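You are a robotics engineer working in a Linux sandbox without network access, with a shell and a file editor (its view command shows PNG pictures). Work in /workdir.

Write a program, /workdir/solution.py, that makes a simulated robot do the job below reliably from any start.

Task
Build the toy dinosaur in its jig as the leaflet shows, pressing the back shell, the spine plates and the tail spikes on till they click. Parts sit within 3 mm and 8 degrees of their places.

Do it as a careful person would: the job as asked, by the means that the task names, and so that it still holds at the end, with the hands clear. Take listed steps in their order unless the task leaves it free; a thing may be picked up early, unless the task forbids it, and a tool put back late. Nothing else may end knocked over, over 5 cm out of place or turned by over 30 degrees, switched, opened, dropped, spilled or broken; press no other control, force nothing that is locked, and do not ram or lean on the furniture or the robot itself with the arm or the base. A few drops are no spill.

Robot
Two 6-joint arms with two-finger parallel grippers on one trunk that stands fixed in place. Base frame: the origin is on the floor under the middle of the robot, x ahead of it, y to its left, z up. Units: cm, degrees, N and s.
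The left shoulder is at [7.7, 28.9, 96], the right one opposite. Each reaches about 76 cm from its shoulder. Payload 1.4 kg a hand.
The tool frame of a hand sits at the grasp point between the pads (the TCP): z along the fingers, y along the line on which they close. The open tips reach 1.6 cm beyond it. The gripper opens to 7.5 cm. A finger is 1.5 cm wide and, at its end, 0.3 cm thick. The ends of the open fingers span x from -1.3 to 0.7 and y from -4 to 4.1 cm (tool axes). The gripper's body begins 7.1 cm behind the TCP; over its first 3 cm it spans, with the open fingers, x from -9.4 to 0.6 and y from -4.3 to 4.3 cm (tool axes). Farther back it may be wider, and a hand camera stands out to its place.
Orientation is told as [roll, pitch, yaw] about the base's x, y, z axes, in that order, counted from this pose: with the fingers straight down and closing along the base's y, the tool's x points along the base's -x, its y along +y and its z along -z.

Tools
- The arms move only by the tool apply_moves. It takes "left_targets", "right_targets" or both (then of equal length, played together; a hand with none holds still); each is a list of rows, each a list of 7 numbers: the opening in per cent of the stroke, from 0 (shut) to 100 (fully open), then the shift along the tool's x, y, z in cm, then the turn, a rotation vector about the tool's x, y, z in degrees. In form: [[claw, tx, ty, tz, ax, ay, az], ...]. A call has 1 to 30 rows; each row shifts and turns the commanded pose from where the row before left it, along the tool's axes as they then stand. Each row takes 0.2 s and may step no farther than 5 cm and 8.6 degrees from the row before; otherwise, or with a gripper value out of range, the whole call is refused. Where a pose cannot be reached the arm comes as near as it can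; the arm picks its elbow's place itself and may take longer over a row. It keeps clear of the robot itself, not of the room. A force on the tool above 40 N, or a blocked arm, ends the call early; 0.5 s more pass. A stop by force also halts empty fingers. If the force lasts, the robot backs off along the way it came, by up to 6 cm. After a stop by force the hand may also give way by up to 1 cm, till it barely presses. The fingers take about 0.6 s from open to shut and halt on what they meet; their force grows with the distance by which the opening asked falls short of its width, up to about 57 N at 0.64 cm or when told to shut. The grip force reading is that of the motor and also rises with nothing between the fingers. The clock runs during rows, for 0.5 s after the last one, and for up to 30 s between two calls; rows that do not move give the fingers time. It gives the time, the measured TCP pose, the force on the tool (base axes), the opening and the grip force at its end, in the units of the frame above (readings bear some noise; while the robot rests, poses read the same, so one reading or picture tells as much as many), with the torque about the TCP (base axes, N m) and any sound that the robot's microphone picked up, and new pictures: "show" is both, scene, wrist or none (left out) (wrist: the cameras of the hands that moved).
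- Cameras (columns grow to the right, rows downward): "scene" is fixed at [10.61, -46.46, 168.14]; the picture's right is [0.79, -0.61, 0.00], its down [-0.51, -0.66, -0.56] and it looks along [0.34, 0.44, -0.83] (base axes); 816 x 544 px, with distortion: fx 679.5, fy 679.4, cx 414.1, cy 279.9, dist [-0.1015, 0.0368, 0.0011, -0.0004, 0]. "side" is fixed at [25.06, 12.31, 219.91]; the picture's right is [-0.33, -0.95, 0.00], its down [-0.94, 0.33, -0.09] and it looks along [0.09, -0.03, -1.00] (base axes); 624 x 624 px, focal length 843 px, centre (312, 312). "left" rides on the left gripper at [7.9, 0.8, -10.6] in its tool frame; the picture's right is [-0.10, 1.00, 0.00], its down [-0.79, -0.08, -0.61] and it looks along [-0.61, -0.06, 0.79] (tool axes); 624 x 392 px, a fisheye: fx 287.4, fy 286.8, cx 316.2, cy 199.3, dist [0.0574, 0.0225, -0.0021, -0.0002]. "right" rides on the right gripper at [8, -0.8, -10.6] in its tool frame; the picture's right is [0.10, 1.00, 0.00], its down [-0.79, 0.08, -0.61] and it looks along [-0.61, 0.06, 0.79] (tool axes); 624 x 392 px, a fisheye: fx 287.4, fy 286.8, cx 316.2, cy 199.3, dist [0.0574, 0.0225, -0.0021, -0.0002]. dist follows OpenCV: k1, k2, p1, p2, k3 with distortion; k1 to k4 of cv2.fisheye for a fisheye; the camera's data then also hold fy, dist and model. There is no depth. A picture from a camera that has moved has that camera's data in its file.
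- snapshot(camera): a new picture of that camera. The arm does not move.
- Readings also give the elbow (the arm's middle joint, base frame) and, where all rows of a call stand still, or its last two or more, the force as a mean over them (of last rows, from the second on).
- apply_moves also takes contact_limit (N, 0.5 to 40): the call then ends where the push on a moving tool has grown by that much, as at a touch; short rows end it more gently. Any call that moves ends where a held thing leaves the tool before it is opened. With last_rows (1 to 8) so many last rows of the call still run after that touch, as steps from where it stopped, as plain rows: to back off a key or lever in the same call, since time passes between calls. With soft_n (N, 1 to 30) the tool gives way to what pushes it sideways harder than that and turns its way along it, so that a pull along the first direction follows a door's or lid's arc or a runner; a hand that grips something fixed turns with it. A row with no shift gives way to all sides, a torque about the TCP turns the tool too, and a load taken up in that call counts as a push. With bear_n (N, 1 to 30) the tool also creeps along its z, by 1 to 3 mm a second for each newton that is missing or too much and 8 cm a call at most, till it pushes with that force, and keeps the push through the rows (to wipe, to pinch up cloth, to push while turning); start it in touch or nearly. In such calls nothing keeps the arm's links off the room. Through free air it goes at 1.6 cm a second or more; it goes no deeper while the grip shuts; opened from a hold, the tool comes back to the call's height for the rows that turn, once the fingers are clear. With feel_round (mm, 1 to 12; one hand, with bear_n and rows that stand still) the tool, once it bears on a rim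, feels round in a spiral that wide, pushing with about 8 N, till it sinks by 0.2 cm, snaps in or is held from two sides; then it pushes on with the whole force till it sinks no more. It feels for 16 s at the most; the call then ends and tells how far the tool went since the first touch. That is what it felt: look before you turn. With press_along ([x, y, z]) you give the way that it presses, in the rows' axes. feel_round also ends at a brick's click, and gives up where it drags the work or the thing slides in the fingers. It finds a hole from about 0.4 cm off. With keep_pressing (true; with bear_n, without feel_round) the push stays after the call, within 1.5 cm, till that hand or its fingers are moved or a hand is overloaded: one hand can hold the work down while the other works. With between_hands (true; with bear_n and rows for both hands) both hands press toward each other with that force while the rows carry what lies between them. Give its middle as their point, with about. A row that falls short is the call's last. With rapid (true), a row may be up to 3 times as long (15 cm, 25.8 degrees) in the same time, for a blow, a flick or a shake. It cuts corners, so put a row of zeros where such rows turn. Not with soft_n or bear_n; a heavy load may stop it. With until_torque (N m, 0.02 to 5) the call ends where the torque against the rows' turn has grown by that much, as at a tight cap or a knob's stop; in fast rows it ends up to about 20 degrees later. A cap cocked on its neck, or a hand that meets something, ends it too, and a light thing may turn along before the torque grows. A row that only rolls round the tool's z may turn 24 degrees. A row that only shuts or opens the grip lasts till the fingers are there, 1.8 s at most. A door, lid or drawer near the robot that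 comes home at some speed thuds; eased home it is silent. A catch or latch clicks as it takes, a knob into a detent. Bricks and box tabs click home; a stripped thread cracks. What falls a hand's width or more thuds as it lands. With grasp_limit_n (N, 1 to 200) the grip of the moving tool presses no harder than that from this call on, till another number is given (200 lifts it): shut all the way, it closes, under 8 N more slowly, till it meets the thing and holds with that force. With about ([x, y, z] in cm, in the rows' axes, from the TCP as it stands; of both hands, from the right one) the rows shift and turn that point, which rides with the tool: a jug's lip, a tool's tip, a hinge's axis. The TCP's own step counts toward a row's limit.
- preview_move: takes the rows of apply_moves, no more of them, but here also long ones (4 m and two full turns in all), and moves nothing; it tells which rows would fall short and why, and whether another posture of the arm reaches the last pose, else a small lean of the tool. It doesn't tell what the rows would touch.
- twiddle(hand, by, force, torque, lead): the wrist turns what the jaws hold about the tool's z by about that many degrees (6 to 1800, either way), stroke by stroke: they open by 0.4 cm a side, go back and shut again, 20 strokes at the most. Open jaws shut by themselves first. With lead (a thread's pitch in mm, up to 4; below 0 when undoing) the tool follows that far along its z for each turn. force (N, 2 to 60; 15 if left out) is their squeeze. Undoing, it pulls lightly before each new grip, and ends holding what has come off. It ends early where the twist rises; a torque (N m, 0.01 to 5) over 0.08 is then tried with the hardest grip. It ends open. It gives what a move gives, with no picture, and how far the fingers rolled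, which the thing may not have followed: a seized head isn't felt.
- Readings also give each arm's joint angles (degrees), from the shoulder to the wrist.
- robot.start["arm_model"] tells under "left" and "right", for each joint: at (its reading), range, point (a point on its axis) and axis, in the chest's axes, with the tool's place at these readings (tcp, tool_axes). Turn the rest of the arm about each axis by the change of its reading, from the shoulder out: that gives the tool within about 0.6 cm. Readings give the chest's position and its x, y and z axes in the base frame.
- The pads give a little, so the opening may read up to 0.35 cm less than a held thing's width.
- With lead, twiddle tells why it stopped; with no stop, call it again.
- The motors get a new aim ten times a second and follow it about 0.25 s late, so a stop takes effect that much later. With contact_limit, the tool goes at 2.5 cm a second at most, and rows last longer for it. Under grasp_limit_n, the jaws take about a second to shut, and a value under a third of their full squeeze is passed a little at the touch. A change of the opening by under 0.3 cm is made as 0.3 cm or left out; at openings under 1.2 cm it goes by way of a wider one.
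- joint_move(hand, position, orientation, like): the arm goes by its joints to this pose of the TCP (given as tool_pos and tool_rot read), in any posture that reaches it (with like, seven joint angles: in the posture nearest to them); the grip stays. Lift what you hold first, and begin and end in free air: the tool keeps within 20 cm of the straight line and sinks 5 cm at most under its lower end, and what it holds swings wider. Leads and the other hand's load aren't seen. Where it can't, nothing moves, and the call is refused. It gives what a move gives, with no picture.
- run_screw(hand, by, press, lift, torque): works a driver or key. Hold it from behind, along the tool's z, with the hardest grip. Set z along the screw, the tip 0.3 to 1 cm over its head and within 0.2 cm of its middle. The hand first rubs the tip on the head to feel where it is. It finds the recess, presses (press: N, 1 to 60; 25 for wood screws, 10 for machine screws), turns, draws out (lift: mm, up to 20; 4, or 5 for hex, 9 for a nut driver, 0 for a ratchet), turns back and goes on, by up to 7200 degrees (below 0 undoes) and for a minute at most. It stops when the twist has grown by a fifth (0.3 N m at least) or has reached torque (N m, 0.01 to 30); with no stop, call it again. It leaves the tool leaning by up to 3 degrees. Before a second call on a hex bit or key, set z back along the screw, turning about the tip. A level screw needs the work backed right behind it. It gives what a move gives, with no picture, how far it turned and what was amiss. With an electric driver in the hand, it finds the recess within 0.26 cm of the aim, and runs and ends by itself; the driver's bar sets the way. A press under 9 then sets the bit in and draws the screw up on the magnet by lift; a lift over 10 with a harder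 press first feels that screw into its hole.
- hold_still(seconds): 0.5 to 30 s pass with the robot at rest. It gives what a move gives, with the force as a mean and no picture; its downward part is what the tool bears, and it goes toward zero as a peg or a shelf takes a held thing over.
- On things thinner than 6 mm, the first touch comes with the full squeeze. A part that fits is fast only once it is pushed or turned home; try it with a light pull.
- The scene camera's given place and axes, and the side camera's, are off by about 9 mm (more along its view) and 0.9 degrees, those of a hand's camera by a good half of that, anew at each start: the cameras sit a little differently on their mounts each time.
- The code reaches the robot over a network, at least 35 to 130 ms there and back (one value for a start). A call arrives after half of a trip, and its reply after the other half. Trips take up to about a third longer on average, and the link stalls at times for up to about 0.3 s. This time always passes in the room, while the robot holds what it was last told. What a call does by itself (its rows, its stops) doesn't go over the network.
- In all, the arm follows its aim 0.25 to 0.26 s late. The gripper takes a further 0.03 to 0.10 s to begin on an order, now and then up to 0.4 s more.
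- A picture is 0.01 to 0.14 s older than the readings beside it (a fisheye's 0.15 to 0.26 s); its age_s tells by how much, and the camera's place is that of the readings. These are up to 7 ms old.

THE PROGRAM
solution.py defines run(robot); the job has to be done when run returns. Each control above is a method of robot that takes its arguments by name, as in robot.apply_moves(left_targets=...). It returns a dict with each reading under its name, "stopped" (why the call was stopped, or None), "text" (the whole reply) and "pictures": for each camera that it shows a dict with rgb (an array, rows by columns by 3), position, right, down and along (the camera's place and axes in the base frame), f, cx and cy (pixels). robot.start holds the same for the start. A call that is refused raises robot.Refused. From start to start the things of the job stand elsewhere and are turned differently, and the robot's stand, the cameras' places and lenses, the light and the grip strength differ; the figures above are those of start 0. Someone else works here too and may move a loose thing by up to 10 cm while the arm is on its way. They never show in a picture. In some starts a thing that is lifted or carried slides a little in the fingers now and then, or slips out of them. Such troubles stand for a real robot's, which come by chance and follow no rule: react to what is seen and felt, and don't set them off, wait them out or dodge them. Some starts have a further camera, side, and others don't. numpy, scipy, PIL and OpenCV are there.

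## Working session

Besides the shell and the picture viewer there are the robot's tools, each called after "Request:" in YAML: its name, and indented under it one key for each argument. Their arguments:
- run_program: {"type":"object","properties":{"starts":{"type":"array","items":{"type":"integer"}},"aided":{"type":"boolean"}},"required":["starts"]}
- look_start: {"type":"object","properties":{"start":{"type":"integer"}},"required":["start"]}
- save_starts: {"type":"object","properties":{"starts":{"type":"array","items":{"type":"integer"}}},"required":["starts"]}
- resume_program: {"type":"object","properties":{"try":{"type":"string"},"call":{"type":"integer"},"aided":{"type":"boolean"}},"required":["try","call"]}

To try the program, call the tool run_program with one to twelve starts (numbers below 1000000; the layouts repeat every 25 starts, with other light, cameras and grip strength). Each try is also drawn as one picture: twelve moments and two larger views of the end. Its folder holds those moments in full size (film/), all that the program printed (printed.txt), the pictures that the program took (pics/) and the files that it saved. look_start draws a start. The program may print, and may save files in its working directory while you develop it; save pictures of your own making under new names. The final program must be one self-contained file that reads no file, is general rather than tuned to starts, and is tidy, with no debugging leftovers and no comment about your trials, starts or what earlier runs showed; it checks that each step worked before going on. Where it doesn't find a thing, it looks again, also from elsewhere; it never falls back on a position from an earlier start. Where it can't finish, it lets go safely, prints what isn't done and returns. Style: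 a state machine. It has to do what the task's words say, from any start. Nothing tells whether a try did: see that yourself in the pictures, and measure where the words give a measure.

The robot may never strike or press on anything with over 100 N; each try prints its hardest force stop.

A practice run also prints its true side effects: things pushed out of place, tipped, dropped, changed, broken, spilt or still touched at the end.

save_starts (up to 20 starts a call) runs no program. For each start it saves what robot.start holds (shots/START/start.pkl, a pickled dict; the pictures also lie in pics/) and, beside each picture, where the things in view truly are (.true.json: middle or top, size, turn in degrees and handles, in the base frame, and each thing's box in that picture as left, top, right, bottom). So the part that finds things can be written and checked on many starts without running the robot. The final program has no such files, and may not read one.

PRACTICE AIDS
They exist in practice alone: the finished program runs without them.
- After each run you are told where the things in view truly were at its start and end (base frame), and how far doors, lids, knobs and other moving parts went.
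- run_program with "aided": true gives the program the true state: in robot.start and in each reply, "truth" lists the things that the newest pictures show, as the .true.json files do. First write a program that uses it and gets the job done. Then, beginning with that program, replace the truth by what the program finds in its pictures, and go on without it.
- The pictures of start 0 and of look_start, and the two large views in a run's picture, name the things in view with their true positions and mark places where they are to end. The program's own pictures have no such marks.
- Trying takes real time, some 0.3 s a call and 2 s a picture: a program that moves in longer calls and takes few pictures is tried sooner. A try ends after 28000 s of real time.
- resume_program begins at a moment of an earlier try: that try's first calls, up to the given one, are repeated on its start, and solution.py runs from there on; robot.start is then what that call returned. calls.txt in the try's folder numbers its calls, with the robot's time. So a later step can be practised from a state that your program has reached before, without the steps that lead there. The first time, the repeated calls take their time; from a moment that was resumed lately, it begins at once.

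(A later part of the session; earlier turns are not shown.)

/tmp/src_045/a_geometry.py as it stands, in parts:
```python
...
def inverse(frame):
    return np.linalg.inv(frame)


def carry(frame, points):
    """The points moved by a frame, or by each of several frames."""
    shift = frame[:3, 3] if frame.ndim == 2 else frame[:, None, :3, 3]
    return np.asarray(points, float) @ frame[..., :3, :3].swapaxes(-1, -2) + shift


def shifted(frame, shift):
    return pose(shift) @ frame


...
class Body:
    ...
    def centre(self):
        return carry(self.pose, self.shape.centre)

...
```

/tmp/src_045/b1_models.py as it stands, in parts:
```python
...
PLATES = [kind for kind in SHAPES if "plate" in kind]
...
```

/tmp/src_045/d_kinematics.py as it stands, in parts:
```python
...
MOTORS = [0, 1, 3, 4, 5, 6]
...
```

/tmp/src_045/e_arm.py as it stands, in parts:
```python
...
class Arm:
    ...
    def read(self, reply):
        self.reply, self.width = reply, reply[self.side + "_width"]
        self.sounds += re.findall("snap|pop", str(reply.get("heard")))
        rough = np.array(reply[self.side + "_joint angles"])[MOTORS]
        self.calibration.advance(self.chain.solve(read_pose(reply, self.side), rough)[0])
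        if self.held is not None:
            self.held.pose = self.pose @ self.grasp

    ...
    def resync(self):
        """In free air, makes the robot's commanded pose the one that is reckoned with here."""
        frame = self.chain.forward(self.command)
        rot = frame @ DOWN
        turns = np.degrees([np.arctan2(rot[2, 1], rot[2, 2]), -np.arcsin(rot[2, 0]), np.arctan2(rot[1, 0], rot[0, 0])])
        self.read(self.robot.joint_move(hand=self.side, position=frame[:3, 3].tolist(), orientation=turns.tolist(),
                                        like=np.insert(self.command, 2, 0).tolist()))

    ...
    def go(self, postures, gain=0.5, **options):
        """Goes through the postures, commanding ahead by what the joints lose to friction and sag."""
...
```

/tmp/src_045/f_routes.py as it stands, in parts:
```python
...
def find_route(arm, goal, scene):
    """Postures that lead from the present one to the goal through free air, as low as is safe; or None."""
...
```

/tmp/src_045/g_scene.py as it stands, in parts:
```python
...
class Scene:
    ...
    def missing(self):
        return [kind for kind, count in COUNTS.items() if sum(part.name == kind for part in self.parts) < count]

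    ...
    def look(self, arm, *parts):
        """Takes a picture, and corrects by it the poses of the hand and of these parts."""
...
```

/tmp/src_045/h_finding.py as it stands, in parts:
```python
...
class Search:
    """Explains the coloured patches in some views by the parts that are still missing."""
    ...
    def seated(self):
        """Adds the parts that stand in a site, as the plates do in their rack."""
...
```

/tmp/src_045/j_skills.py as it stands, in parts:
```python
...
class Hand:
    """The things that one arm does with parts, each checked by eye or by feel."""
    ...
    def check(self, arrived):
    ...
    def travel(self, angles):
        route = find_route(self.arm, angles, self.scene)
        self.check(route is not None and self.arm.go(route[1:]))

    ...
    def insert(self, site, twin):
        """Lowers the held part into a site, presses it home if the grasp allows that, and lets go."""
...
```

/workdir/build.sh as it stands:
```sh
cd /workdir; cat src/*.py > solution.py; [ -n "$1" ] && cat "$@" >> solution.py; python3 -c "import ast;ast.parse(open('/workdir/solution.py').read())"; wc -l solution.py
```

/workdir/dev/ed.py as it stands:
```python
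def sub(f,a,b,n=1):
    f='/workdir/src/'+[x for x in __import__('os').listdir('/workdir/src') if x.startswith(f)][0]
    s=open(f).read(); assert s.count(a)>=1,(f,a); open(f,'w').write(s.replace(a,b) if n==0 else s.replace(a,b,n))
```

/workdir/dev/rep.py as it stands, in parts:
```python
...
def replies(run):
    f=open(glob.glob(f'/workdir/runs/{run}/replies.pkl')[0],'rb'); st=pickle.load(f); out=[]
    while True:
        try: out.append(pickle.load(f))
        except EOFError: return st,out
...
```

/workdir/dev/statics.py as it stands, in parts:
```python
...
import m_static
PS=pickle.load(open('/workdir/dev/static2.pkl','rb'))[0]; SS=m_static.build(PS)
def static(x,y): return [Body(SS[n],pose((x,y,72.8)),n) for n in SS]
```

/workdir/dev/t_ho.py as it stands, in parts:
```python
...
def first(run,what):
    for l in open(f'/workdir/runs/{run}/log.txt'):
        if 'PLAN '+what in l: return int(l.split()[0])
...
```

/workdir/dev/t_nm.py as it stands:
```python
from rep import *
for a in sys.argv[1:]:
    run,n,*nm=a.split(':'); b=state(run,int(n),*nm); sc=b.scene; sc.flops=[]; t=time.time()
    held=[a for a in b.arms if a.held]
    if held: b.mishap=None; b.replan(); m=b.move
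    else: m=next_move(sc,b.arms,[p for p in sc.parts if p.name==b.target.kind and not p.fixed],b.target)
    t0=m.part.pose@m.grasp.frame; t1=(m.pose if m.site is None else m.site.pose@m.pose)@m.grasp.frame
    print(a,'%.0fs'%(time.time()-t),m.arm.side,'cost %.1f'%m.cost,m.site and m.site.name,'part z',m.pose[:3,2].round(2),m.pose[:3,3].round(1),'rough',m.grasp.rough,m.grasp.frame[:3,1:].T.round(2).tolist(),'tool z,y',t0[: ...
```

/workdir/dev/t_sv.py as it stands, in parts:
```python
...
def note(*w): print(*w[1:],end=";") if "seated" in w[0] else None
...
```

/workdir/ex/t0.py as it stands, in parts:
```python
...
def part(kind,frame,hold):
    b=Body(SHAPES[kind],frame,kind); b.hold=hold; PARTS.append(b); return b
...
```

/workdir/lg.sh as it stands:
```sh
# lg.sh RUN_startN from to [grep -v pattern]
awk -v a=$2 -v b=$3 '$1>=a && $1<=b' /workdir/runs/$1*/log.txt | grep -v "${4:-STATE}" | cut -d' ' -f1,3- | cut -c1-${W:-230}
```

```bash
cd /workdir && W=170 bash lg.sh 045_start93 1225 1330 | cut -c1-170 | head -50; cat dev/t_nw.py; cd dev; python3 t_nw.py 045_start93:877 045_start86:631 045_start86:1132 045_start85:625 | cut -c1-400
```

```text
1231  look#1231 0.79 [0.7 -0.4 0.2|0.0 -0.1 -0.1] | tail 0.65 [0.4 0.9 0.1|-0.1 -0.2 -0.2]
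1231 PLAN tail spike right cost 10.3 from [ 14.4 -50.5  -0.2] to tail spike [ 0. -0.  0.]  [[0.0, -1.0, 0.0], [0.87, 0.0, -0.5], [-1.11, 0.0, 1.56]]
1234  look#1234 0.89 [0.7 0.2 -0.0|0.0 -0.1 0.1] | spike 0.69 [1.3 -0.3 -0.4|-8.4 -12.2 1.0]
1234 MISHAP the spike lies otherwise than it seemed 
1240 PLAN tail spike right cost 14.9 from [ 14.5 -50.6  -0.2] to None [-10.5 -33.    0.6]  [[0.0, -1.0, 0.0], [0.99, 0.0, 0.13], [-1.27, 0.0, 0.65]]
1243  look#1243 0.76 [-0.1 -0.1 -1.3|-0.0 0.0 0.1] | spike 0.67 [0.0 0.2 -0.0|0.0 0.0 0.0]
1250  look#1250 0.74 [-0.2 -0.0 0.8|0.0 0.0 -0.0] | spike 0.60 [0.3 -0.5 -0.0|0.0 0.0 -1.3]
1254   lower 16,-1,144 -15,5,74 -21,4,33 -1,-3,7 0,-1,4 -4,3,62 -17,8,35 -2,1,17 -4,0,7 -6,2,-1
1254   at grasp [-0.6 0.2 -0.1|-0.1 -0.2 -0.0]
1255   width 1.08 of 1.2 force 58.3
1256  look#1256 0.74 [0.0 0.2 0.2|0.0 -0.0 -0.0] | spike 0.62 [-0.7 0.0 0.0|-0.1 -0.1 0.9]
1256   grasp [-0.7 -0.0 -1.2|-0.2 -0.0 -0.9] glimpse [-0.8 0.0 0.9|0.0 1.0 0.1]
1262  look#1262 0.87 [0.3 -0.5 -0.2|-0.1 0.1 -0.0]
1262   held 0.72 [0.0 -0.0 0.1|0.0 0.6 0.1] w 1.08
1273   down [-1.0 0.9 -0.5|-0.1 0.1 0.1]
1280  look#1280 0.86 [-0.1 0.0 -0.4|0.0 0.1 0.1] | spike 0.85 [-0.9 0.4 0.0|2.0 -0.0 -0.4]
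1280 PLAN tail spike right cost 9.6 from [-10.6 -32.    0.6] to tail spike [ 0. -0.  0.]  [[0.0, 1.0, 0.0], [0.87, 0.0, -0.5], [-1.11, 0.0, 1.56]]
1283  look#1283 0.83 [-0.0 1.1 -0.4|0.2 -0.1 -0.1] | spike 0.81 [0.1 0.2 0.0|-0.0 0.0 -0.4]
1291  look#1291 0.78 [0.3 0.2 -0.1|0.0 -0.1 0.1] | spike 0.77 [-0.1 -0.0 -0.0|0.0 -0.0 0.2]
1301   lower -4,-4,125 -4,-5,71 6,6,35 5,5,16 1,1,5 4,5,5 1,2,-5 5,4,43 2,2,24 2,0,14 3,0,14 3,0,14 3,-0,14 3,-1,14 3,-2,13 3,-3,13 2,-3,12 1,-1,12
1301   at grasp [0.1 -0.1 1.2|-0.7 0.3 0.1]
1303   width 1.05 of 1.2 force 57.8
1304  look#1304 0.78 [-0.2 0.2 -0.2|0.0 0.0 -0.0] | spike 0.69 [-0.3 -0.3 0.0|0.0 0.0 0.1]
1304   grasp [-1.0 0.1 1.4|0.3 -0.9 0.2] glimpse [-0.3 0.0 0.4|0.0 -2.2 0.1]
1309  look#1309 0.76 [0.9 0.0 0.6|0.0 -0.2 0.0] | tail 0.68 [0.0 0.2 -0.1|-0.0 0.1 0.0] | belly 0.52 [0.4 0.3 0.0|-0.6 1.1 -0.5]
1311  look#1311 0.72 [-0.0 -0.5 -0.4|0.0 -0.2 -0.0]
1312  look#1312 0.84 [0.1 -0.3 0.2|0.1 -0.0 -0.0]
1313   EXAMINE 2 0.55 [0.3 -0.1 0.0|0.2 1.2 -0.4] [0.54 0.53 0.53 0.54 0.56 0.18 0.28 0.14 0.14]
1319  look#1319 0.65 [0.4 0.2 0.5|0.1 -0.1 -0.0] | tail 0.55 [-0.3 -0.7 0.3|-0.3 0.8 0.2] | belly 0.49 [-0.6 0.6 -0.1|0.6 -0.3 0.8]
from rep import *
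for a in sys.argv[1:]:
    run,n=a.split(':'); n=int(n); st,out=replies(run); out=[o for o in out if not isinstance(o[2],str)]
    name,kw,r=out[n-1]; side='left' if 'left_targets' in kw else 'right'
    t=[l for l in r['text'].split('\n') if 'reach' in l or 'short' in l]
    ch=Chain(st,side); q0=np.array(out[n-2][2][side+'_joint angles'])[MOTORS]; cmd=ch.forward(q0); q=q0; Q=[]
    for row in kw[side+'_targets']: cmd=cmd@pose(row[1:4],rotation(row[4:])); q=ch.solve(cmd,q)[0]; Q.append(q)
    Q=np.array(Q)
    print(a,side,len(Q),'rows',t[0][:330] if t else '', '\n  from',q0.round(0),'to',Q[-1].round(0),'got',np.array(r[side+'_joint angles'])[MOTORS].round(0),'\n  min',Q.min(0).round(0),'max',Q.max(0).round(0))
print(ch.low,ch.high)
045_start93:877 left 29 rows left hand out of reach, approached as far as the arm can: row 29 (row 29: the arm would meet the robot's body; short by 0.8 cm and 1.0 degrees) 
  from [-31. -14. 109.  62.  90.  -1.] to [103. -14.  82.  71. 125.  47.] got [100. -14.  82.  71. 125.  47.] 
  min [-30. -14.  72.  63.  90.  -1.] max [103. -10. 107.  84. 125.  47.]
045_start86:631 right 27 rows right hand out of reach, approached as far as the arm can: row 26 (row 26: the arm would meet the robot's body; short by 0.5 cm and 1.0 degrees) 
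  from [-48. -23.  76.  83.  88. -16.] to [102. -20. 127.  36. 119.  38.] got [ 99. -19. 125.  38. 119.  37.] 
  min [-46. -23.  76.  36.  88. -15.] max [102. -20. 127.  83. 119.  38.]
045_start86:1132 left 30 rows left hand out of reach, approached as far as the arm can: row 29 (row 29: the arm would meet the robot's body; short by 0.7 cm and 1.0 degrees) 
  from [-30. -14. 109.  62.  90.   0.] to [103. -11.  81.  69. 125.  45.] got [ 99. -10.  80.  70. 124.  43.] 
  min [-29. -14.  72.  63.  90.   0.] max [103. -11. 107.  83. 125.  45.]
045_start85:625 left 29 rows left hand out of reach, approached as far as the arm can: row 25 (row 25: the arm would meet the other arm; short by 2.6 cm and 1.0 degrees) 
  from [-10. -13. 109.  63.  90.   0.] to [ 84.   9.  92.  83. 105. 113.] got [ 65.   8.  87.  83. 102.  90.] 
  min [-10. -12.  72.  64.  90.  -0.] max [ 84.   9. 107.  83. 105. 113.]
[-148.  -88.    2.  -88.    2. -118.] [173. 118. 175.  88. 178. 118.]
```

```bash
cd /workdir && grep -nE "MISHAP|  ! |STATE" runs/045_start93/log.txt | grep -v snap | awk -F: '$1>408' | cut -c1-130 | tail -42 | head -24; cd dev; N=$(grep "found no way" ../runs/045_start93/log.txt | awk '{print $1}' | sed -n 2,4p); for n in $N; do python3 t_nw.py 045_start93:$n | cut -c1-300; done
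```

```text
489:1448 1886s STATE search cpu 285
492:1457 1912s   ! apply_moves None None 
493:1457 1912s MISHAP the arm found no way 
494:1457 1912s STATE recover cpu 285
495:1463 1917s STATE choose cpu 285
496:1463 1917s STATE search cpu 285
499:1472 1944s   ! apply_moves None None 
500:1472 1944s MISHAP the arm found no way 
501:1472 1944s STATE recover cpu 286
502:1478 1949s STATE choose cpu 286
503:1478 1949s STATE search cpu 286
506:1487 1976s   ! apply_moves None None 
507:1487 1976s MISHAP the arm found no way 
508:1487 1976s STATE recover cpu 287
509:1493 1981s STATE choose cpu 287
510:1493 1981s STATE search cpu 287
513:1502 2008s   ! apply_moves None None 
514:1502 2008s MISHAP the arm found no way 
515:1502 2008s STATE recover cpu 287
516:1508 2014s STATE choose cpu 287
517:1508 2014s STATE search cpu 287
520:1517 2040s   ! apply_moves None None 
521:1517 2040s MISHAP the arm found no way 
522:1517 2040s STATE recover cpu 288
045_start93:1398 left 30 rows left hand out of reach, approached as far as the arm can: row 30 (row 30: the arm would meet the robot's body; short by 0.6 cm and 1.0 degrees) 
  from [-30. -13. 109.  61.  90.   0.] to [ 76.  50.  68.  64.  89. -88.] got [ 75.  49.  69.  63.  89. -87.] 
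  min [-29. -13.  68.  61.  89. -88.] max [ 76.  50. 109.  64.  90.  -1.]
[-148.  -88.    2.  -88.    2. -118.] [173. 118. 175.  88. 178. 118.]
045_start93:1413 left 30 rows left hand out of reach, approached as far as the arm can: row 30 (row 30: the arm would meet the robot's body; short by 0.4 cm and 1.0 degrees) 
  from [-30. -13. 108.  62.  91.   1.] to [ 76.  49.  69.  63.  88. -88.] got [ 75.  48.  68.  64.  89. -87.] 
  min [-29. -12.  69.  62.  88. -88.] max [ 76.  49. 108.  63.  91.  -0.]
[-148.  -88.    2.  -88.    2. -118.] [173. 118. 175.  88. 178. 118.]
045_start93:1428 left 30 rows left hand out of reach, approached as far as the arm can: row 30 (row 30: the arm would meet the robot's body; short by 0.5 cm and 1.0 degrees) 
  from [-30. -14. 109.  62.  90.   0.] to [ 76.  49.  69.  63.  88. -88.] got [ 75.  49.  68.  64.  89. -87.] 
  min [-29. -13.  69.  62.  88. -88.] max [ 76.  49. 108.  63.  90.  -1.]
[-148.  -88.    2.  -88.    2. -118.] [173. 118. 175.  88. 178. 118.]
```

```bash
cd /workdir && grep -c REFUSED runs/04[345]_start*/log.txt | grep -v ":0"; W=170 bash lg.sh 045_start93 1330 1400 | cut -c1-170 | grep -v "look#" | head -20;  W=170 bash lg.sh 045_start95 1480 1560 | cut -c1-190 | head -40
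```

```text
1333   enter -1,-2,12 1,-1,1 > [-0.1 1.3 0.1|0.6 -0.4 0.3] -37 b1 b1 [-0.1 1.3 0.1|0.6 -0.4 0.3] 6.1
1335   seat [0.8 3.0 1.5|0.8 -0.5 0.4] axes [ 0.2  1.  -0. ]
1338   ! apply_moves None snap 
1338   press 17 [-2.0 -4.1 -5.4|-1.3 0.9 -0.7] [0.6, -1.0, 14.4] ['snap']
1350 PLAN tail spike right cost 18.4 from [ 18.1 -42.9  -0.2] to None [-10.5 -25.    0.6] rough [[-0.07, -0.96, 0.27], [0.99, -0.05, 0.09], [-1.27, 0.06, 0.7]]
1364   lower -18,-3,115 -24,4,52 -6,-5,26 3,-5,24 17,-5,16 -1,-4,-7 -3,-3,45 -16,-2,13 -1,1,5 3,2,2
1364   at grasp [0.3 0.2 0.2|0.6 0.0 -0.0]
1365   width 1.11 of 1.4153148310518213 force 21.2
1366   grasp [-0.5 -0.2 0.1|-2.1 -0.4 -15.1] 
1386   down [-0.2 0.2 -2.0|-0.0 0.3 0.5]
1394 found [] missing ['spike']
1398   ! apply_moves None None 
1398 MISHAP the arm found no way 
1480   enter -3,-3,19 -5,-7,1 > [-0.7 -0.2 6.4|-0.4 0.2 -0.0] -44 b64 f-2,-17,-2(12) f4,-1,-4(11) f9,-17,-1(20) f12,-5,-1(21) f18,-16,3(32) f14,18,-25(36) b6 [0.6 0.9 0.6
1482  look#1482 0.68 [0.0 -0.1 0.1|-0.1 -0.1 0.0] | belly 0.81 [-0.2 -0.0 0.0|-0.0 0.1 0.2] | tail 0.55 [0.9 0.6 0.0|-0.1 0.3 -1.3]
1482   seat [1.0 -0.2 1.6|-0.0 -3.0 1.2] axes [ 0.9 -0.5  0. ]
1485   ! apply_moves None snap 
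1485   press 23 [-3.1 0.8 -5.9|0.5 1.1 -0.2] [0.9, -2.2, 15.1] ['snap']
1497  look#1497 0.72 [0.2 0.4 -0.4|0.1 -0.2 -0.0] | tail 0.73 [-1.6 0.2 0.1|0.0 -0.2 0.1]
1497 PLAN tail spike right cost 35.6 from [-16.  -14.9   0.6] to None [ 9.3 -7.4  0.8] rough [[-0.32, 0.83, 0.45], [0.94, 0.33, 0.05], [-1.59, -0.43, 0.66]]
1500  look#1500 0.82 [0.0 1.6 0.5|0.4 -0.1 0.1] | spike 0.60 [1.0 0.4 -0.1|-0.1 0.0 -0.3]
1508  look#1508 0.80 [0.4 0.1 -0.1|0.0 -0.0 -0.0] | spike 0.56 [0.1 -0.2 -0.0|-0.0 -0.0 -1.5]
1514   lower 23,-16,102 18,-9,50 15,-7,28 11,2,16 7,1,6 -9,3,-4 -3,-4,44 -1,4,29 -1,3,28 2,-2,22 0,-3,18 1,-2,17 -3,-1,3
1514   at grasp [-0.3 -0.1 0.3|-0.0 0.8 -0.0]
1515   ! apply_moves stopped in row 1 (right hand): the held thing left the tool; the commanded pose is now the measured one None 
1515 MISHAP stopped in row 1 (right hand): the held thing left the tool; the commanded pose is now the measured one 
1522 PLAN tail spike right cost 32.6 from [-15.9 -14.9   0.6] to None [-11.4 -28.3   0.8] rough [[-0.16, 0.1, 0.98], [0.91, 0.41, 0.11], [-1.55, -0.53, 0.73]]
1525  look#1525 0.74 [-0.3 0.5 -0.4|0.0 -0.1 0.1] | spike 0.07 [0.0 0.0 0.0|0.0 0.0 0.0]
1525 MISHAP the spike is not where it should be 
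1530 PLAN tail spike left cost inf from [-16.7 -15.3   0.2] to None [-17.6 -15.6   0.4]  [[0.0, 1.0, 0.0], [0.0, 0.0, -1.0], [0.0, 0.0, 2.1]]
1530 SHOVE spike left cost inf [3. 0. 0.] [[0.0, 1.0, -0.0], [0.64, 0.0, -0.77], [-20.2, -15.32, 1.54]]
1534  look#1534 0.84 [0.3 -0.3 0.8|-0.1 -0.1 -0.1]
1534 found [] missing ['spike']
1537  look#1537 0.83 [-0.1 -0.3 -0.2|-0.1 -0.0 -0.1]
1537 found [('spike', array([-16.6, -15.2,   0.7]), np.float64(0.86))] missing []
1537 PLAN tail spike right cost 27.5 from [-16.6 -15.2   0.7] to None [-11.  -27.2   0.6] rough [[-0.01, 0.96, 0.28], [0.93, 0.11, -0.36], [-1.27, -0.14, 0.65]]
1541  look#1541 0.75 [-0.1 1.4 0.0|0.2 -0.2 -0.1] | spike 0.58 [-1.1 -0.3 -0.4|-0.7 0.9 -1.1]
1547  look#1547 0.72 [0.1 0.4 -0.2|0.1 -0.0 0.1] | spike 0.59 [0.3 0.2 -0.2|-1.5 5.3 1.7]
1553   lower 10,-9,113 1,-7,65 -12,-16,25 -14,-11,13 -4,2,-1 -7,8,38 0,16,27 -3,3,22 -7,-3,12 -2,3,7 -3,2,6 -0,-6,-11
1553   at grasp [-0.0 -0.6 -1.1|-0.1 -0.1 -0.0]
1554   width 1.11 of 1.415525557094433 force 15.2
1555  look#1555 0.72 [-0.1 0.3 -0.2|0.1 -0.0 -0.0] | spike 0.56 [-1.0 -1.9 -0.9|-1.1 0.4 -15.9]
1555   grasp [1.0 -2.0 0.9|-5.3 7.1 14.5] 
```

```bash
cd /workdir && for d in runs/045_start*; do echo $d $(tail -1 $d/printed.txt) $(stat -c %y $d/log.txt | cut -c12-19) $(stat -c %w $d/log.txt | cut -c12-19); done
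```

```text
runs/045_start85 calls 1918 pics 252 sim 2552 cpu 447 wall 3848 15:26:19 14:22:11
runs/045_start86 calls 1782 pics 227 sim 2436 cpu 441 wall 3854 15:26:23 14:22:08
runs/045_start87 calls 2027 pics 260 sim 2432 cpu 449 wall 4020 15:28:09 14:21:09
runs/045_start88 calls 1688 pics 220 sim 2256 cpu 341 wall 3280 15:16:55 14:22:15
runs/045_start89 calls 1662 pics 220 sim 2051 cpu 344 wall 3278 15:17:34 14:22:56
runs/045_start90 calls 2164 pics 289 sim 2736 cpu 415 wall 4080 15:29:08 14:21:08
runs/045_start91 calls 2005 pics 260 sim 2440 cpu 518 wall 4028 15:28:15 14:21:07
runs/045_start92 calls 2694 pics 368 sim 3416 cpu 660 wall 4583 15:39:08 14:22:45
runs/045_start93 calls 1567 pics 190 sim 2147 cpu 290 wall 2884 15:11:00 14:22:56
runs/045_start94 calls 1883 pics 235 sim 2525 cpu 483 wall 3893 15:27:47 14:22:54
runs/045_start95 calls 1699 pics 222 sim 2186 cpu 423 wall 3530 15:19:59 14:21:09
runs/045_start96 calls 2801 pics 388 sim 3554 cpu 574 wall 4794 15:42:11 14:22:17
```

```bash
cd /workdir/dev && python3 - <<'EOF'
from ed import sub
sub('d', "[180, 110, 170, 90, 155, 180]))", "[92, 110, 170, 90, 155, 180]))")
EOF
grep -n "self.safe" -A2 ../src/d_kinematics.py; python3 - <<'EOF'
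import glob,sys
sys.path.insert(0,'/workdir/dev')
from rep import *
# distribution of J1/J2 at grasp/insert pictures
for run in ['045_start87','045_start89']:
    st,out=replies(run); out=[o for o in out if not isinstance(o[2],str)]
    for side in ('left','right'):
        q=np.array([o[2][side+'_joint angles'] for o in out])[:,MOTORS]; print(run,side,q.min(0).round(0),q.max(0).round(0))
EOF
```

```text
30:        self.safe = (np.maximum(self.low + 5, [-180, -60, 30, -90, 25, -180]),
31-                     np.minimum(self.high - 5, [92, 110, 170, 90, 155, 180]))
32-        self.points = carry(chest, np.array(model["point"])[MOTORS])
045_start87 left [ -53.  -17.   38.  -28.   52. -104.] [ 77.  78. 137.  83. 149. 104.]
045_start87 right [-32. -13.  29. -18.  29. -98.] [ 61.  68. 131.  80. 149. 106.]
045_start89 left [-74. -15.  37.  -7.  42. -98.] [ 66.  72. 144.  84. 148. 113.]
045_start89 right [-20. -13.  21.  -6.  40. -92.] [ 69.  74. 131.  83. 145. 104.]
```

```bash
cd /workdir/dev && python3 - <<'EOF'
from ed import sub
sub('j', '''    def approach(self, goal):
''', '''    def venture(self, route):
        """Follows a route to a viewpoint as far as the robot lets the arm. Returns whether that was all the way."""
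        if route is not None and self.arm.go(route[1:]):
            return True
        self.check(not self.arm.reply["stopped"])
        self.arm.resync()
        return False

    def approach(self, goal):
''')
sub('j', '''        self.check(other.go(route[1:]))
        views = [self.scene.look(other), self.scene.look(arm)]
        views[1].trust = 0.1 if arm.held.name in ("spike", *PLATES) else 1
        self.check(other.go(route[-2::-1]))
''', '''        helper = Hand(other, self.scene)
        arrived = helper.venture(route)
        views = [self.scene.look(other), self.scene.look(arm)]
        views[1].trust = 0.1 if arm.held.name in ("spike", *PLATES) else 1
        if not (arrived and helper.venture(route[::-1])):
            helper.travel(route[0])
''')
sub('j', '''        arm.held, arm.grasp, self.grip_width = part, inverse(arm.pose) @ part.pose, arm.width
''', '''        arm.held, arm.grasp, self.grip_width = part, inverse(arm.pose) @ part.pose, arm.width
        if not grasp.rough:  # the pads have centred the part
            arm.grasp = shifted(arm.grasp, -Y * carry(arm.grasp @ grasp.frame, 1.1 * Z)[1])
''')
sub('k', '''        self.hands[arm].travel(angles)
        return self.scene.look(arm)
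''', '''        self.hands[arm].venture(find_route(arm, angles, self.scene))
        return self.scene.look(arm)
''')
sub('k', '''                self.hands[arm].travel(posture)
                view = self.hands[arm].look(*limbs)
''', '''                self.hands[arm].venture(find_route(arm, posture, self.scene))
                view = self.hands[arm].look(*limbs)
''')
EOF
grep -n "def shifted" -A5 ../src/a_geometry.py; grep -n "def carry" -A6 ../src/a_geometry.py; cat ../src/h_finding.py
```

```text
69:def shifted(frame, shift):
70-    return pose(shift) @ frame
71-
72-
73-def twisted(frame, twist, pivot):
74-    """The frame shifted by twist[:3] and turned by twist[3:] about a world point."""
63:def carry(frame, points):
64-    """The points moved by a frame, or by each of several frames."""
65-    shift = frame[:3, 3] if frame.ndim == 2 else frame[:, None, :3, 3]
66-    return np.asarray(points, float) @ frame[..., :3, :3].swapaxes(-1, -2) + shift
67-
68-
69-def shifted(frame, shift):


# ---------------------------------------------------------------- finding parts

class Search:
    """Explains the coloured patches in some views by the parts that are still missing."""

    def __init__(self, scene, views):
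        self.scene, self.views = scene, views
        self.backdrops = {view: self.backdrop(view) for view in views}
        self.evidence = functools.cache(self.evidence)

    def backdrop(self, view):
        """Masks of where a view shows the table's working area, the white things on it, and the mat."""
        rays = view.rays(np.mgrid[1:view.size[0]:3, 1:view.size[1]:3].T.reshape(-1, 2))
        _, paint, which = first_hit([self.scene.leaflet, *self.scene.bench], view.eye, rays)
        x, y, _ = (view.eye + rays * (2 - view.eye[2]) / np.minimum(rays[:, 2:], -1e-3)).T
        x0, x1, y0, y1 = TABLE_EDGES
        masks = (x < x0) | (x > x1) | (y < y0) | (y > y1) | (which == 0), paint == WHITE, paint == MAT
        away, white, mat = (cv2.dilate(cv2.resize(np.uint8(mask).reshape(-1, (view.size[0] + 1) // 3), tuple(view.size)),
                                       np.ones((5, 5))) > 0 for mask in masks)
        return view.open_pixels & ~away, white, mat

    def evidence(self, view, paint):
        """Per pixel: 1 if it shows the paint and no known part does, -1 if surely not, else 0."""
        area, white, mat = self.backdrops[view]
        shows = view.paints == paint
        if paint == CREAM:
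            shows |= (view.paints == GLARE) & mat & ~white
        shows = cv2.morphologyEx(np.uint8(shows), cv2.MORPH_OPEN, np.ones((3, 3))) > 0
        parts = [part for part in self.scene.parts if part.pose is not None and view.faces(part, 200)]
        known = cv2.dilate(view.covered_by([part for part in parts if part.paint == paint]), np.ones((5, 5))) > 0
        hidden = white | (view.covered_by(parts) > 0) | (view.paints == GLARE)
        if paint == CREAM:
            hidden |= mat & (view.paints != MAT)
        if paint == YELLOW:
            hidden |= burnt(view.image) > 0.8
        return np.select([~area | known, shows, hidden], [0, 1, 0], -1).astype(np.float32)

    def patches(self, paint, least_area):
        """(view, pixel, area in square cm) of the unexplained patches of a paint, the plainest first."""
        found = []
        for view in self.views:
            evidence = self.evidence(view, paint)
            count, labels, stats, middles = cv2.connectedComponentsWithStats(np.uint8(evidence > 0))
            cut = np.bincount(labels[cv2.erode(np.abs(evidence), np.ones((3, 3))) == 0], minlength=count)
            for size, middle, cut_off in list(zip(stats[:, 4], middles, cut))[1:]:
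                distance = length(view.on_level(middle, 1) - view.eye)
                area = size * (distance / view.focal[0]) ** 2
                if size > 25 and distance < 50 and least_area < area < 160:
                    found.append((distance * (1 + 0.5 * cut_off / size ** 0.5), view, middle, area))
        return [patch[1:] for patch in sorted(found, key=lambda patch: patch[0])]

    def guesses(self, view, pixel, kind):
        """(score, pose) of a part's resting poses whose silhouette best fits a patch."""
        shape, ground = SHAPES[kind], self.scene.ground(view.on_level(pixel, 1))[0]
        zoom = min(1, 16 * length(view.on_level(pixel, 1) - view.eye) / (shape.radius * view.focal[0]))
        warp = np.c_[np.eye(2) * zoom, 36 - pixel * zoom]
        evidence = cv2.warpAffine(cv2.GaussianBlur(self.evidence(view, shape.paints[0]), (0, 0), 0.4 / zoom), warp, (73, 73))
        found = []
        for down in RESTS[kind]:
            lying = turned(turn_onto(down, -Z)) @ pose(-shape.centre)
            height = ground - carry(lying, shape.corners)[:, 2].min()
            frames = np.array([turned(Z * yaw) @ lying for yaw in range(0, 360, 15)])
            silhouettes = (view.project(carry(frames, shape.corners) + view.on_level(pixel, height)) - pixel) * zoom + 23
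            for frame, corners in zip(frames, silhouettes):
                inside = fill_silhouette(np.zeros((47, 47), np.float32), shape, corners)
                template = 1.7 * inside - 0.7 * cv2.dilate(inside, np.ones((5, 5)))
                _, score, _, spot = cv2.minMaxLoc(cv2.matchTemplate(evidence, template, cv2.TM_CCORR))
                centre = view.on_level(pixel + (np.array(spot) - 13) / zoom, height)
                found.append((score / np.abs(template).sum(), shifted(frame, centre)))
        return found

    def agreement(self, part):
        """How far the part's silhouette shows its paint in all the views, from -1 to 1."""
        total = weight = 0
        for view in self.views:
            if view.faces(part):
                inside = self.evidence(view, part.paint)[cv2.erode(view.covered_by([part]), np.ones((3, 3))) > 0]
                total, weight = total + inside.sum(), weight + np.abs(inside).sum() + 0.05 * len(inside)
        return total / max(weight, 20)

    def rated(self, part, view):
        """(score, part) after a fit to one view and then to all. In doubt, a part stands the right way up."""
        self.scene.measure(part, [view], (8, 4))
        quality = self.scene.measure(part, self.views, (10, 5))
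        return min(quality + 0.2, 1) * self.agreement(part) + 0.3 * (quality - 0.8) + 0.03 * (part.pose[2, 2] > 0.9), part

    def candidates(self, view, pixel, kinds):
        """(score, part) for the likeliest explanations of a patch."""
        tried, found = [], []
        ranked = sorted(((score, kind, frame) for kind in kinds for score, frame in self.guesses(view, pixel, kind)),
                        key=lambda guess: -guess[0])
        for score, kind, frame in ranked:
            if score < max(0.25, ranked[0][0] - 0.15) or len(found) == 8:
                break
            if not any(kind == other and mismatch(kind, frame, done)[1] < 25 for other, done in tried):
                tried.append((kind, frame))
                found.append(self.rated(Part(kind, frame), view))
        for _, part in sorted(found, key=lambda candidate: -candidate[0])[:1]:
            if RESTS[part.name][0][2] < 0 and part.pose[2, 2] < 0.9:
                upright = pose(part.centre, rotation(Z * heading(part.pose[:3, 0]))) @ pose(-part.shape.centre)
                found.append(self.rated(Part(part.name, upright), view))
        return found

    def seated(self):
        """Adds the parts that stand in a site, as the plates do in their rack."""
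        for site in self.scene.sites:
            parts = [Part(kind, site.pose) for kind in self.scene.missing() if site.takes(kind)]
            part = max(parts, key=self.agreement, default=None)
            if part is None or self.agreement(part) < 0.3:
                continue
            part.prior, views = (site.pose, stiffness(*PLAY[part.name])), [v for v in self.views if v.faces(part)]
            quality = support(fit([(view, part) for view in views], [part], [*self.scene.bodies(), part], (6, 4)))
            note('  seated', part.name, '%.2f' % quality)  # dev
            if quality > 0.28 and self.agreement(part) > 0.6:
                part.move_to(site.pose, site)
                self.scene.parts.append(part)
                self.evidence.cache_clear()

    def run(self):
        """Adds the parts that are found to the scene, the surest first, and returns the loose ones."""
        self.seated()
        added, studied = [], {}
        for bar, paint in itertools.product((0.75, 0.6, 0.4), (GREEN, TEAL, YELLOW, ORANGE, RED, CREAM)):
            while kinds := [kind for kind in self.scene.missing() if SHAPES[kind].paints[0] == paint]:
                part = self.best(kinds, bar, studied)
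                if part is None:
                    break
                self.scene.parts.append(part)
                self.evidence.cache_clear()
                added.append(part)
        return added

    def best(self, kinds, bar, studied):
        """A part of one of these kinds that explains some patch with a score over the bar."""
        for view, pixel, area in self.patches(SHAPES[kinds[0]].paints[0], 0.4):
            fitting = [kind for kind in kinds if 0.12 < area / SHAPES[kind].radius ** 2 < 6]
            key = view, *pixel, *fitting
            if key not in studied:
                studied[key] = self.candidates(view, pixel, fitting) if fitting else []
            for score, part in sorted(studied[key], key=lambda candidate: -candidate[0]):
                if score > bar and self.agreement(part) > bar and not self.scene.overlaps(part):
                    part.score = score; part.rivals = [(p.name, round(s, 2)) for s, p in studied[key] if p is not part and (p.name != part.name or mismatch(p.name, p.pose, part.pose)[1] > 20)]  # dev
                    return part
        return None
```

```bash
cd /workdir && cat ex/exp13.py; echo ------; cat ex/exp15.py; echo -----; grep -n "# dev" src/*.py | grep -v "note(" | cut -c1-150; head -30 src/a_geometry.py
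```

```text
LIMIT = 600
def experiment(b):
    sc = b.scene
    plate = [p for p in sc.parts if p.name == 'small plate'][0]; home = plate.site
    pl = Planner(sc, b.arms, plate, grasps_of(plate.name)); m = pl.move(pl.costs(plate.pose, home), home, plate.pose)
    b.park(m.arm.partner); hand = b.hands[m.arm]
    hand.take(plate, m.grasp); hand.glimpse = None; hand.insert(home, m.pose)
    spike = [p for p in sc.parts if p.name == 'spike'][0]
    pl = Planner(sc, b.arms, spike, grasps_of('spike')); m = pl.move(pl.costs(spike.pose), None, spike.pose)
    b.park(m.arm.partner); b.hands[m.arm].take(spike, m.grasp)
    return b.finish
Builder.choose = experiment
------


LIMIT = 600
def experiment(b):
    sc = b.scene
    experiment.k = getattr(experiment, 'k', 0) + 1
    if sc.last_seen: return b.search
    loose = [p for p in sc.parts if p.name == 'spike']
    note('SPIKES', [p.centre.round(1) for p in loose])
    if experiment.k < 6:
        b.move = Move(0, loose[0], None, None, None, None)
        return b.shove
    if experiment.k < 8:
        plate = [p for p in sc.parts if p.name == 'small plate'][0]; home = plate.site
        pl = Planner(sc, b.arms, plate, grasps_of(plate.name)); m = pl.move(pl.costs(plate.pose, home), home, plate.pose)
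        b.park(m.arm.partner); hand = b.hands[m.arm]
        hand.take(plate, m.grasp); hand.glimpse = None; hand.insert(home, m.pose)
        spike = loose[0]
        pl = Planner(sc, b.arms, spike, rough_grasps(spike, 1)); m = pl.move(pl.costs(spike.pose), None, spike.pose)
        b.park(m.arm.partner); b.hands[m.arm].take(spike, m.grasp)
    return b.finish
Builder.choose = experiment
-----
src/g_scene.py:183:        return before  # dev
src/g_scene.py:200:        self.before = {part: part.pose for part in self.parts}  # dev
src/g_scene.py:202:        prior = arm.pose  # dev
src/g_scene.py:206:        belief(self, arm)  # dev
src/h_finding.py:144:                    part.score = score; part.rivals = [(p.name, round(s, 2)) for s, p in studied[key] if p is not part and (p.nam
src/j_skills.py:32:        self.trace = []  # dev
src/j_skills.py:91:            self.trace.append('%.0f,%.0f,%.0f' % tuple(-100 * miss[:3]))  # dev
src/j_skills.py:132:            self.trace.append('f%.0f,%.0f,%.0f(%.0f)' % (*(100 * axes @ moved), 100 * moved[2], 100 * lag))  # dev
src/j_skills.py:249:        self.trace = []  # dev
src/j_skills.py:379:        self.trace = []  # dev
src/j_skills.py:382:        self.trace = self.trace[-2:] + ['>', show(off_seat()), '%.0f' % (100 * self.lead[2])]  # dev
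src/j_skills.py:389:        self.trace.append('b%.0f' % (100 * off_seat()[2]))  # dev
src/j_skills.py:394:        self.trace.append('b%.0f' % (100 * off_seat()[2]))  # dev
src/k_builder.py:25:            checkpoint(self, state)  # dev
"""Builds the toy dinosaur in its jig.

Units are cm, degrees, N and s; poses are 4 x 4 matrices. The "world" frame has
its origin on the mat under the jig's cradle, and the head end of the jig at +y.
"""
import collections
import contextlib
import functools
import itertools
import re

import cv2
import numpy as np
from scipy import ndimage
from scipy.spatial import ConvexHull


# ---------------------------------------------------------------- geometry

X, Y, Z = np.eye(3)
DOWN = np.diag([-1.0, 1, -1, 1])


def unit(v):
    v = np.asarray(v, float)
    return v / np.maximum(np.linalg.norm(v, axis=-1, keepdims=True), 1e-12)


def length(v):
    return float(np.linalg.norm(v))
```

```bash
cd /workdir/dev && python3 - <<'EOF'
from ed import sub
sub('k', '''                found = Search(self.scene, views[-4:]).run() if len(views) > 1 else []
                note('found', [(p.name, p.centre.round(1), round(p.score, 2)) for p in found], 'missing', self.scene.missing())  # dev
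''', '''                if len(views) > 1:
                    Search(self.scene, views[-4:]).run()
                note('missing', self.scene.missing())  # dev
''')
sub('h', '''        """Adds the parts that are found to the scene, the surest first, and returns the loose ones."""
        self.seated()
        added, studied = [], {}
''', '''        """Adds the parts that are found to the scene, the surest first."""
        self.seated()
        studied = {}
''')
sub('h', '''                added.append(part)
        return added
''', '')
sub('h', '''                    part.score = score; part.rivals''', '''                    note('found', part.name, part.centre.round(1), '%.2f' % score); part.rivals''')
EOF
cd /workdir; cat > tidy.sh <<'EOF'
cd /workdir; cat src/*.py | grep -v '# dev$' > ${1:-solution.py}; python3 dev/lint.py ${1:-solution.py}
EOF
cat > dev/lint.py <<'EOF'
import ast,sys,re,builtins,collections
src=open(sys.argv[1]).read(); tree=ast.parse(src)
words=collections.Counter(re.findall(r'\w+',src))
loads={n.id for n in ast.walk(tree) if isinstance(n,ast.Name) and isinstance(n.ctx,ast.Load)}
attrs={n.attr for n in ast.walk(tree) if isinstance(n,ast.Attribute) and isinstance(n.ctx,ast.Load)}
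top=set()
for n in tree.body:
    if isinstance(n,(ast.FunctionDef,ast.ClassDef)): top.add(n.name)
    elif isinstance(n,(ast.Import,ast.ImportFrom)): top|={a.asname or a.name for a in n.names}
    else: top|={m.id for m in ast.walk(n) if isinstance(m,ast.Name) and isinstance(m.ctx,ast.Store)}
print('unused top',[t for t in top if t not in loads and words[t]<2])
print('unused methods',[m.name for c in tree.body if isinstance(c,ast.ClassDef) for m in c.body if isinstance(m,ast.FunctionDef) and m.name not in attrs and not m.name.startswith('__')])
print('unused attrs',{n.attr for n in ast.walk(tree) if isinstance(n,ast.Attribute) and isinstance(n.ctx,ast.Store) and n.attr not in attrs})
def funcs(body):
    for n in body:
        if isinstance(n,ast.FunctionDef): yield n
        elif isinstance(n,ast.ClassDef): yield from funcs(n.body)
for f in funcs(tree.body):
    st={m.id for m in ast.walk(f) if isinstance(m,ast.Name) and isinstance(m.ctx,ast.Store)}|{a.arg for m in ast.walk(f) if isinstance(m,ast.arguments) for a in m.args+m.kwonlyargs+[x for x in (m.vararg,m.kwarg) if x]}|{m.name for m in ast.walk(f) if isinstance(m,(ast.FunctionDef,ast.ExceptHandler)) and m is not f and m.name}
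    ld={m.id for m in ast.walk(f) if isinstance(m,ast.Name) and isinstance(m.ctx,ast.Load)}|{m.target.id for m in ast.walk(f) if isinstance(m,ast.AugAssign) and isinstance(m.target,ast.Name)}
    u=[s for s in st-ld if s not in('_','self')]; und=[l for l in ld-st-top if not hasattr(builtins,l)]
    if u or und: print(f.name,f.lineno,'unused',u,'undefined',und)
print(len(src.splitlines()),'lines; longest',max(map(len,src.splitlines())),'; over 125:',sum(len(l)>125 for l in src.splitlines()))
EOF
bash tidy.sh /tmp/tidy.py; grep -n "print(\|#" /tmp/tidy.py | grep -v "# ------" | cut -c1-170
```

```text
unused top []
unused methods []
unused attrs {'share'}
2828 lines; longest 129 ; over 125: 5
214:# Per paint, the corners of the region of log(red / green), log(blue / green) that it shows in any light.
287:# Per level z of a finger: its back edge (x) and its inner and outer face (y).
442:BEAM = Shape([(box(-16.3, 16.3, -44, 44, 76.8, 85.6), DARK)])  # the robot's own, in its base frame
454:# The directions, in a part's own axes, that can point down while it lies loose.
489:        self.quality = self.contour = 0.0  # how well it was last seen, and how many pixels of its outline
525:# Per kind of part, how it goes home: the point of it that has to be steered, the height over its seat at which
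526:# it is clear of everything there, by how much it stands off along its own x below that, the heights at which
527:# it meets a rim, and the height and the sideways miss under which it has surely gone in.
536:# Per kind of part, by how much it may be shifted and turned as it sits in its place, along and about the jig's axes.
742:        self.swell = np.zeros(2)  # pixels by which the silhouette and the rims seem to lie outward
975:JOINT_STIFFNESS = np.radians([8000, 8000, 8000, 1000, 1000, 1000])  # N cm per degree
976:JOINT_FRICTION = np.array([0.18, 0.78, 0.5, 0.35, 0.3, 0.25])  # degrees by which a joint trails
977:RELUCTANCE = np.array([0.3, 0.15, 0.2, 0.03, 0.03, 0.03])  # of each joint, to take part in a fine correction
1347:    least_lift = 5.0 * (ends[:, 2].min() < 50)  # a stretched arm strays from its path
1464:        self.flops = []  # (arm, pose of its tool) where something has gone wrong
1772:# Per kind of part, the ways to pinch it: (centre, closing axis, width, spots of the pad, penalty).
1773:# A spot of the pad is given by its x and its distance from the fingertip.
1790:# Pinches that will do only for moving a part to a better spot.
1806:MOST_GIVE = 10  # the robot stops where the command leads the tool by much more than this
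1807:# Who takes a part and how, and where it goes. If that is a site, the pose is relative to the site.
1949:                if np.isinf(tight) and spare and grasp.width > 1:  # a plate may be let go before it is quite down
1958:        thin = self.part.name in ("spike", *PLATES)  # the fingertips may come down on the ground round these
1989:        down = RESTS[self.part.name][0] + 0.035 * Z * (self.part.name == "spike")  # dropping its tip would rock it over
2110:# Where the tries at a site begin, ahead and across of where it is seen.
2115:STALL = 0.35  # how far the command may run on without a tool that is not held up
2296:        if arm.held.name in PLATES and length(slip[3:]) < 8:  # a plate's outline does not tell so slight a turn
2367:        if not grasp.rough:  # the pads have centred the part
2457:        rubs = not site.rolls and (small or count > 1)  # a large part tends to drag the belly along
2823:        print("Not done: " + ", ".join(todo) if todo else "The dinosaur is built.")
```

```bash
cd /workdir && grep -n "\.share\b" src/*.py | head; bash build.sh ex/zlog.py && rm -rf /tmp/src_046 && cp -r src /tmp/src_046 && python3 -c "
import importlib.util as u; s=u.spec_from_file_location('s','solution.py'); m=u.module_from_spec(s); s.loader.exec_module(m); print('ok', m.__dict__.get('LIMIT'))"; df -h /workdir | tail -1
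```

```text
src/c_fitting.py:146:        self.points, self.edge, self.share, self.rim = points[keep], edge[keep], share[keep], rim[keep]
2944 solution.py
ok None
/dev/vda        252G   20G   62G  24% /
```

```bash
cd /workdir && sed -n 128,160p src/c_fitting.py; grep -n "share" src/c_fitting.py
```

```text
        self.spacing = max(1.5, spans[-1] / (3 * most))
        marks = np.arange(self.spacing / 2, spans[-1], self.spacing)
        slot = np.searchsorted(spans, marks)
        share = 1 - (spans[slot] - marks) / np.diff(spans, prepend=0)[slot]
        edge, along = edge[slot], (end - start)[slot]
        points = start[slot] + along * share[:, None]
        rim = shape.is_rim[edge]
        outward = unit(np.cross(along, points - eye))
        hint = np.where(rim[:, None], shape.sides[edge, 1], shape.sides[edge].sum(1))
        outward *= np.sign((outward * hint).sum(1))[:, None]
        outward = outward @ body.pose[:3, :3].T

        world = carry(body.pose, points)
        keep = np.nonzero(view.contains(view.project(world)))[0]
        keep = keep[self._visible(world[keep], outward[keep], rim[keep], shape.edge_paints[edge[keep]], scene)]
        if len(keep) > most:
            self.spacing *= len(keep) / most
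            keep = keep[np.linspace(0, len(keep) - 1, most).astype(int)]
        self.points, self.edge, self.share, self.rim = points[keep], edge[keep], share[keep], rim[keep]
        self.paint = shape.edge_paints[self.edge]
        self.pixels = view.project(world[keep])
        tangent = unit(view.project(world[keep] + 0.01 * unit(along[keep]) @ body.pose[:3, :3].T) - self.pixels)
        normals = tangent[:, ::-1] * [1, -1]
        push = view.project(world[keep] + 0.01 * outward[keep]) - self.pixels
        self.normals = normals * np.sign((normals * push).sum(1))[:, None]
        self.swell = np.zeros(2)  # pixels by which the silhouette and the rims seem to lie outward
        self.support = np.zeros(len(keep))

    def __len__(self):
        return len(self.points)

    def _visible(self, world, outward, rim, paint, scene):
        eye = self.view.eye
110:def share_in_sight(body, eye, others):
131:        share = 1 - (spans[slot] - marks) / np.diff(spans, prepend=0)[slot]
133:        points = start[slot] + along * share[:, None]
146:        self.points, self.edge, self.share, self.rim = points[keep], edge[keep], share[keep], rim[keep]
258:    """The share of the expected contour that the pictures bear out."""
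```

```bash
cd /workdir/dev && python3 - <<'EOF'
from ed import sub
sub('c', "self.points, self.edge, self.share, self.rim = points[keep], edge[keep], share[keep], rim[keep]", "self.points, self.edge, self.rim = points[keep], edge[keep], rim[keep]")
EOF
cd .. && bash build.sh ex/zlog.py && rm -rf /tmp/src_046 && cp -r src /tmp/src_046 && cd dev && python3 t_nm.py 045_start96:1543:choose | cut -c1-150
```

```text
2944 solution.py
045_start96:1543:choose 1s left cost 3.1 small plate on the head part z [0. 0. 1.] [0. 0. 0.] rough False [[0.0, 1.0, 0.0], [0.5, 0.0, -0.87], [-0.58,
```

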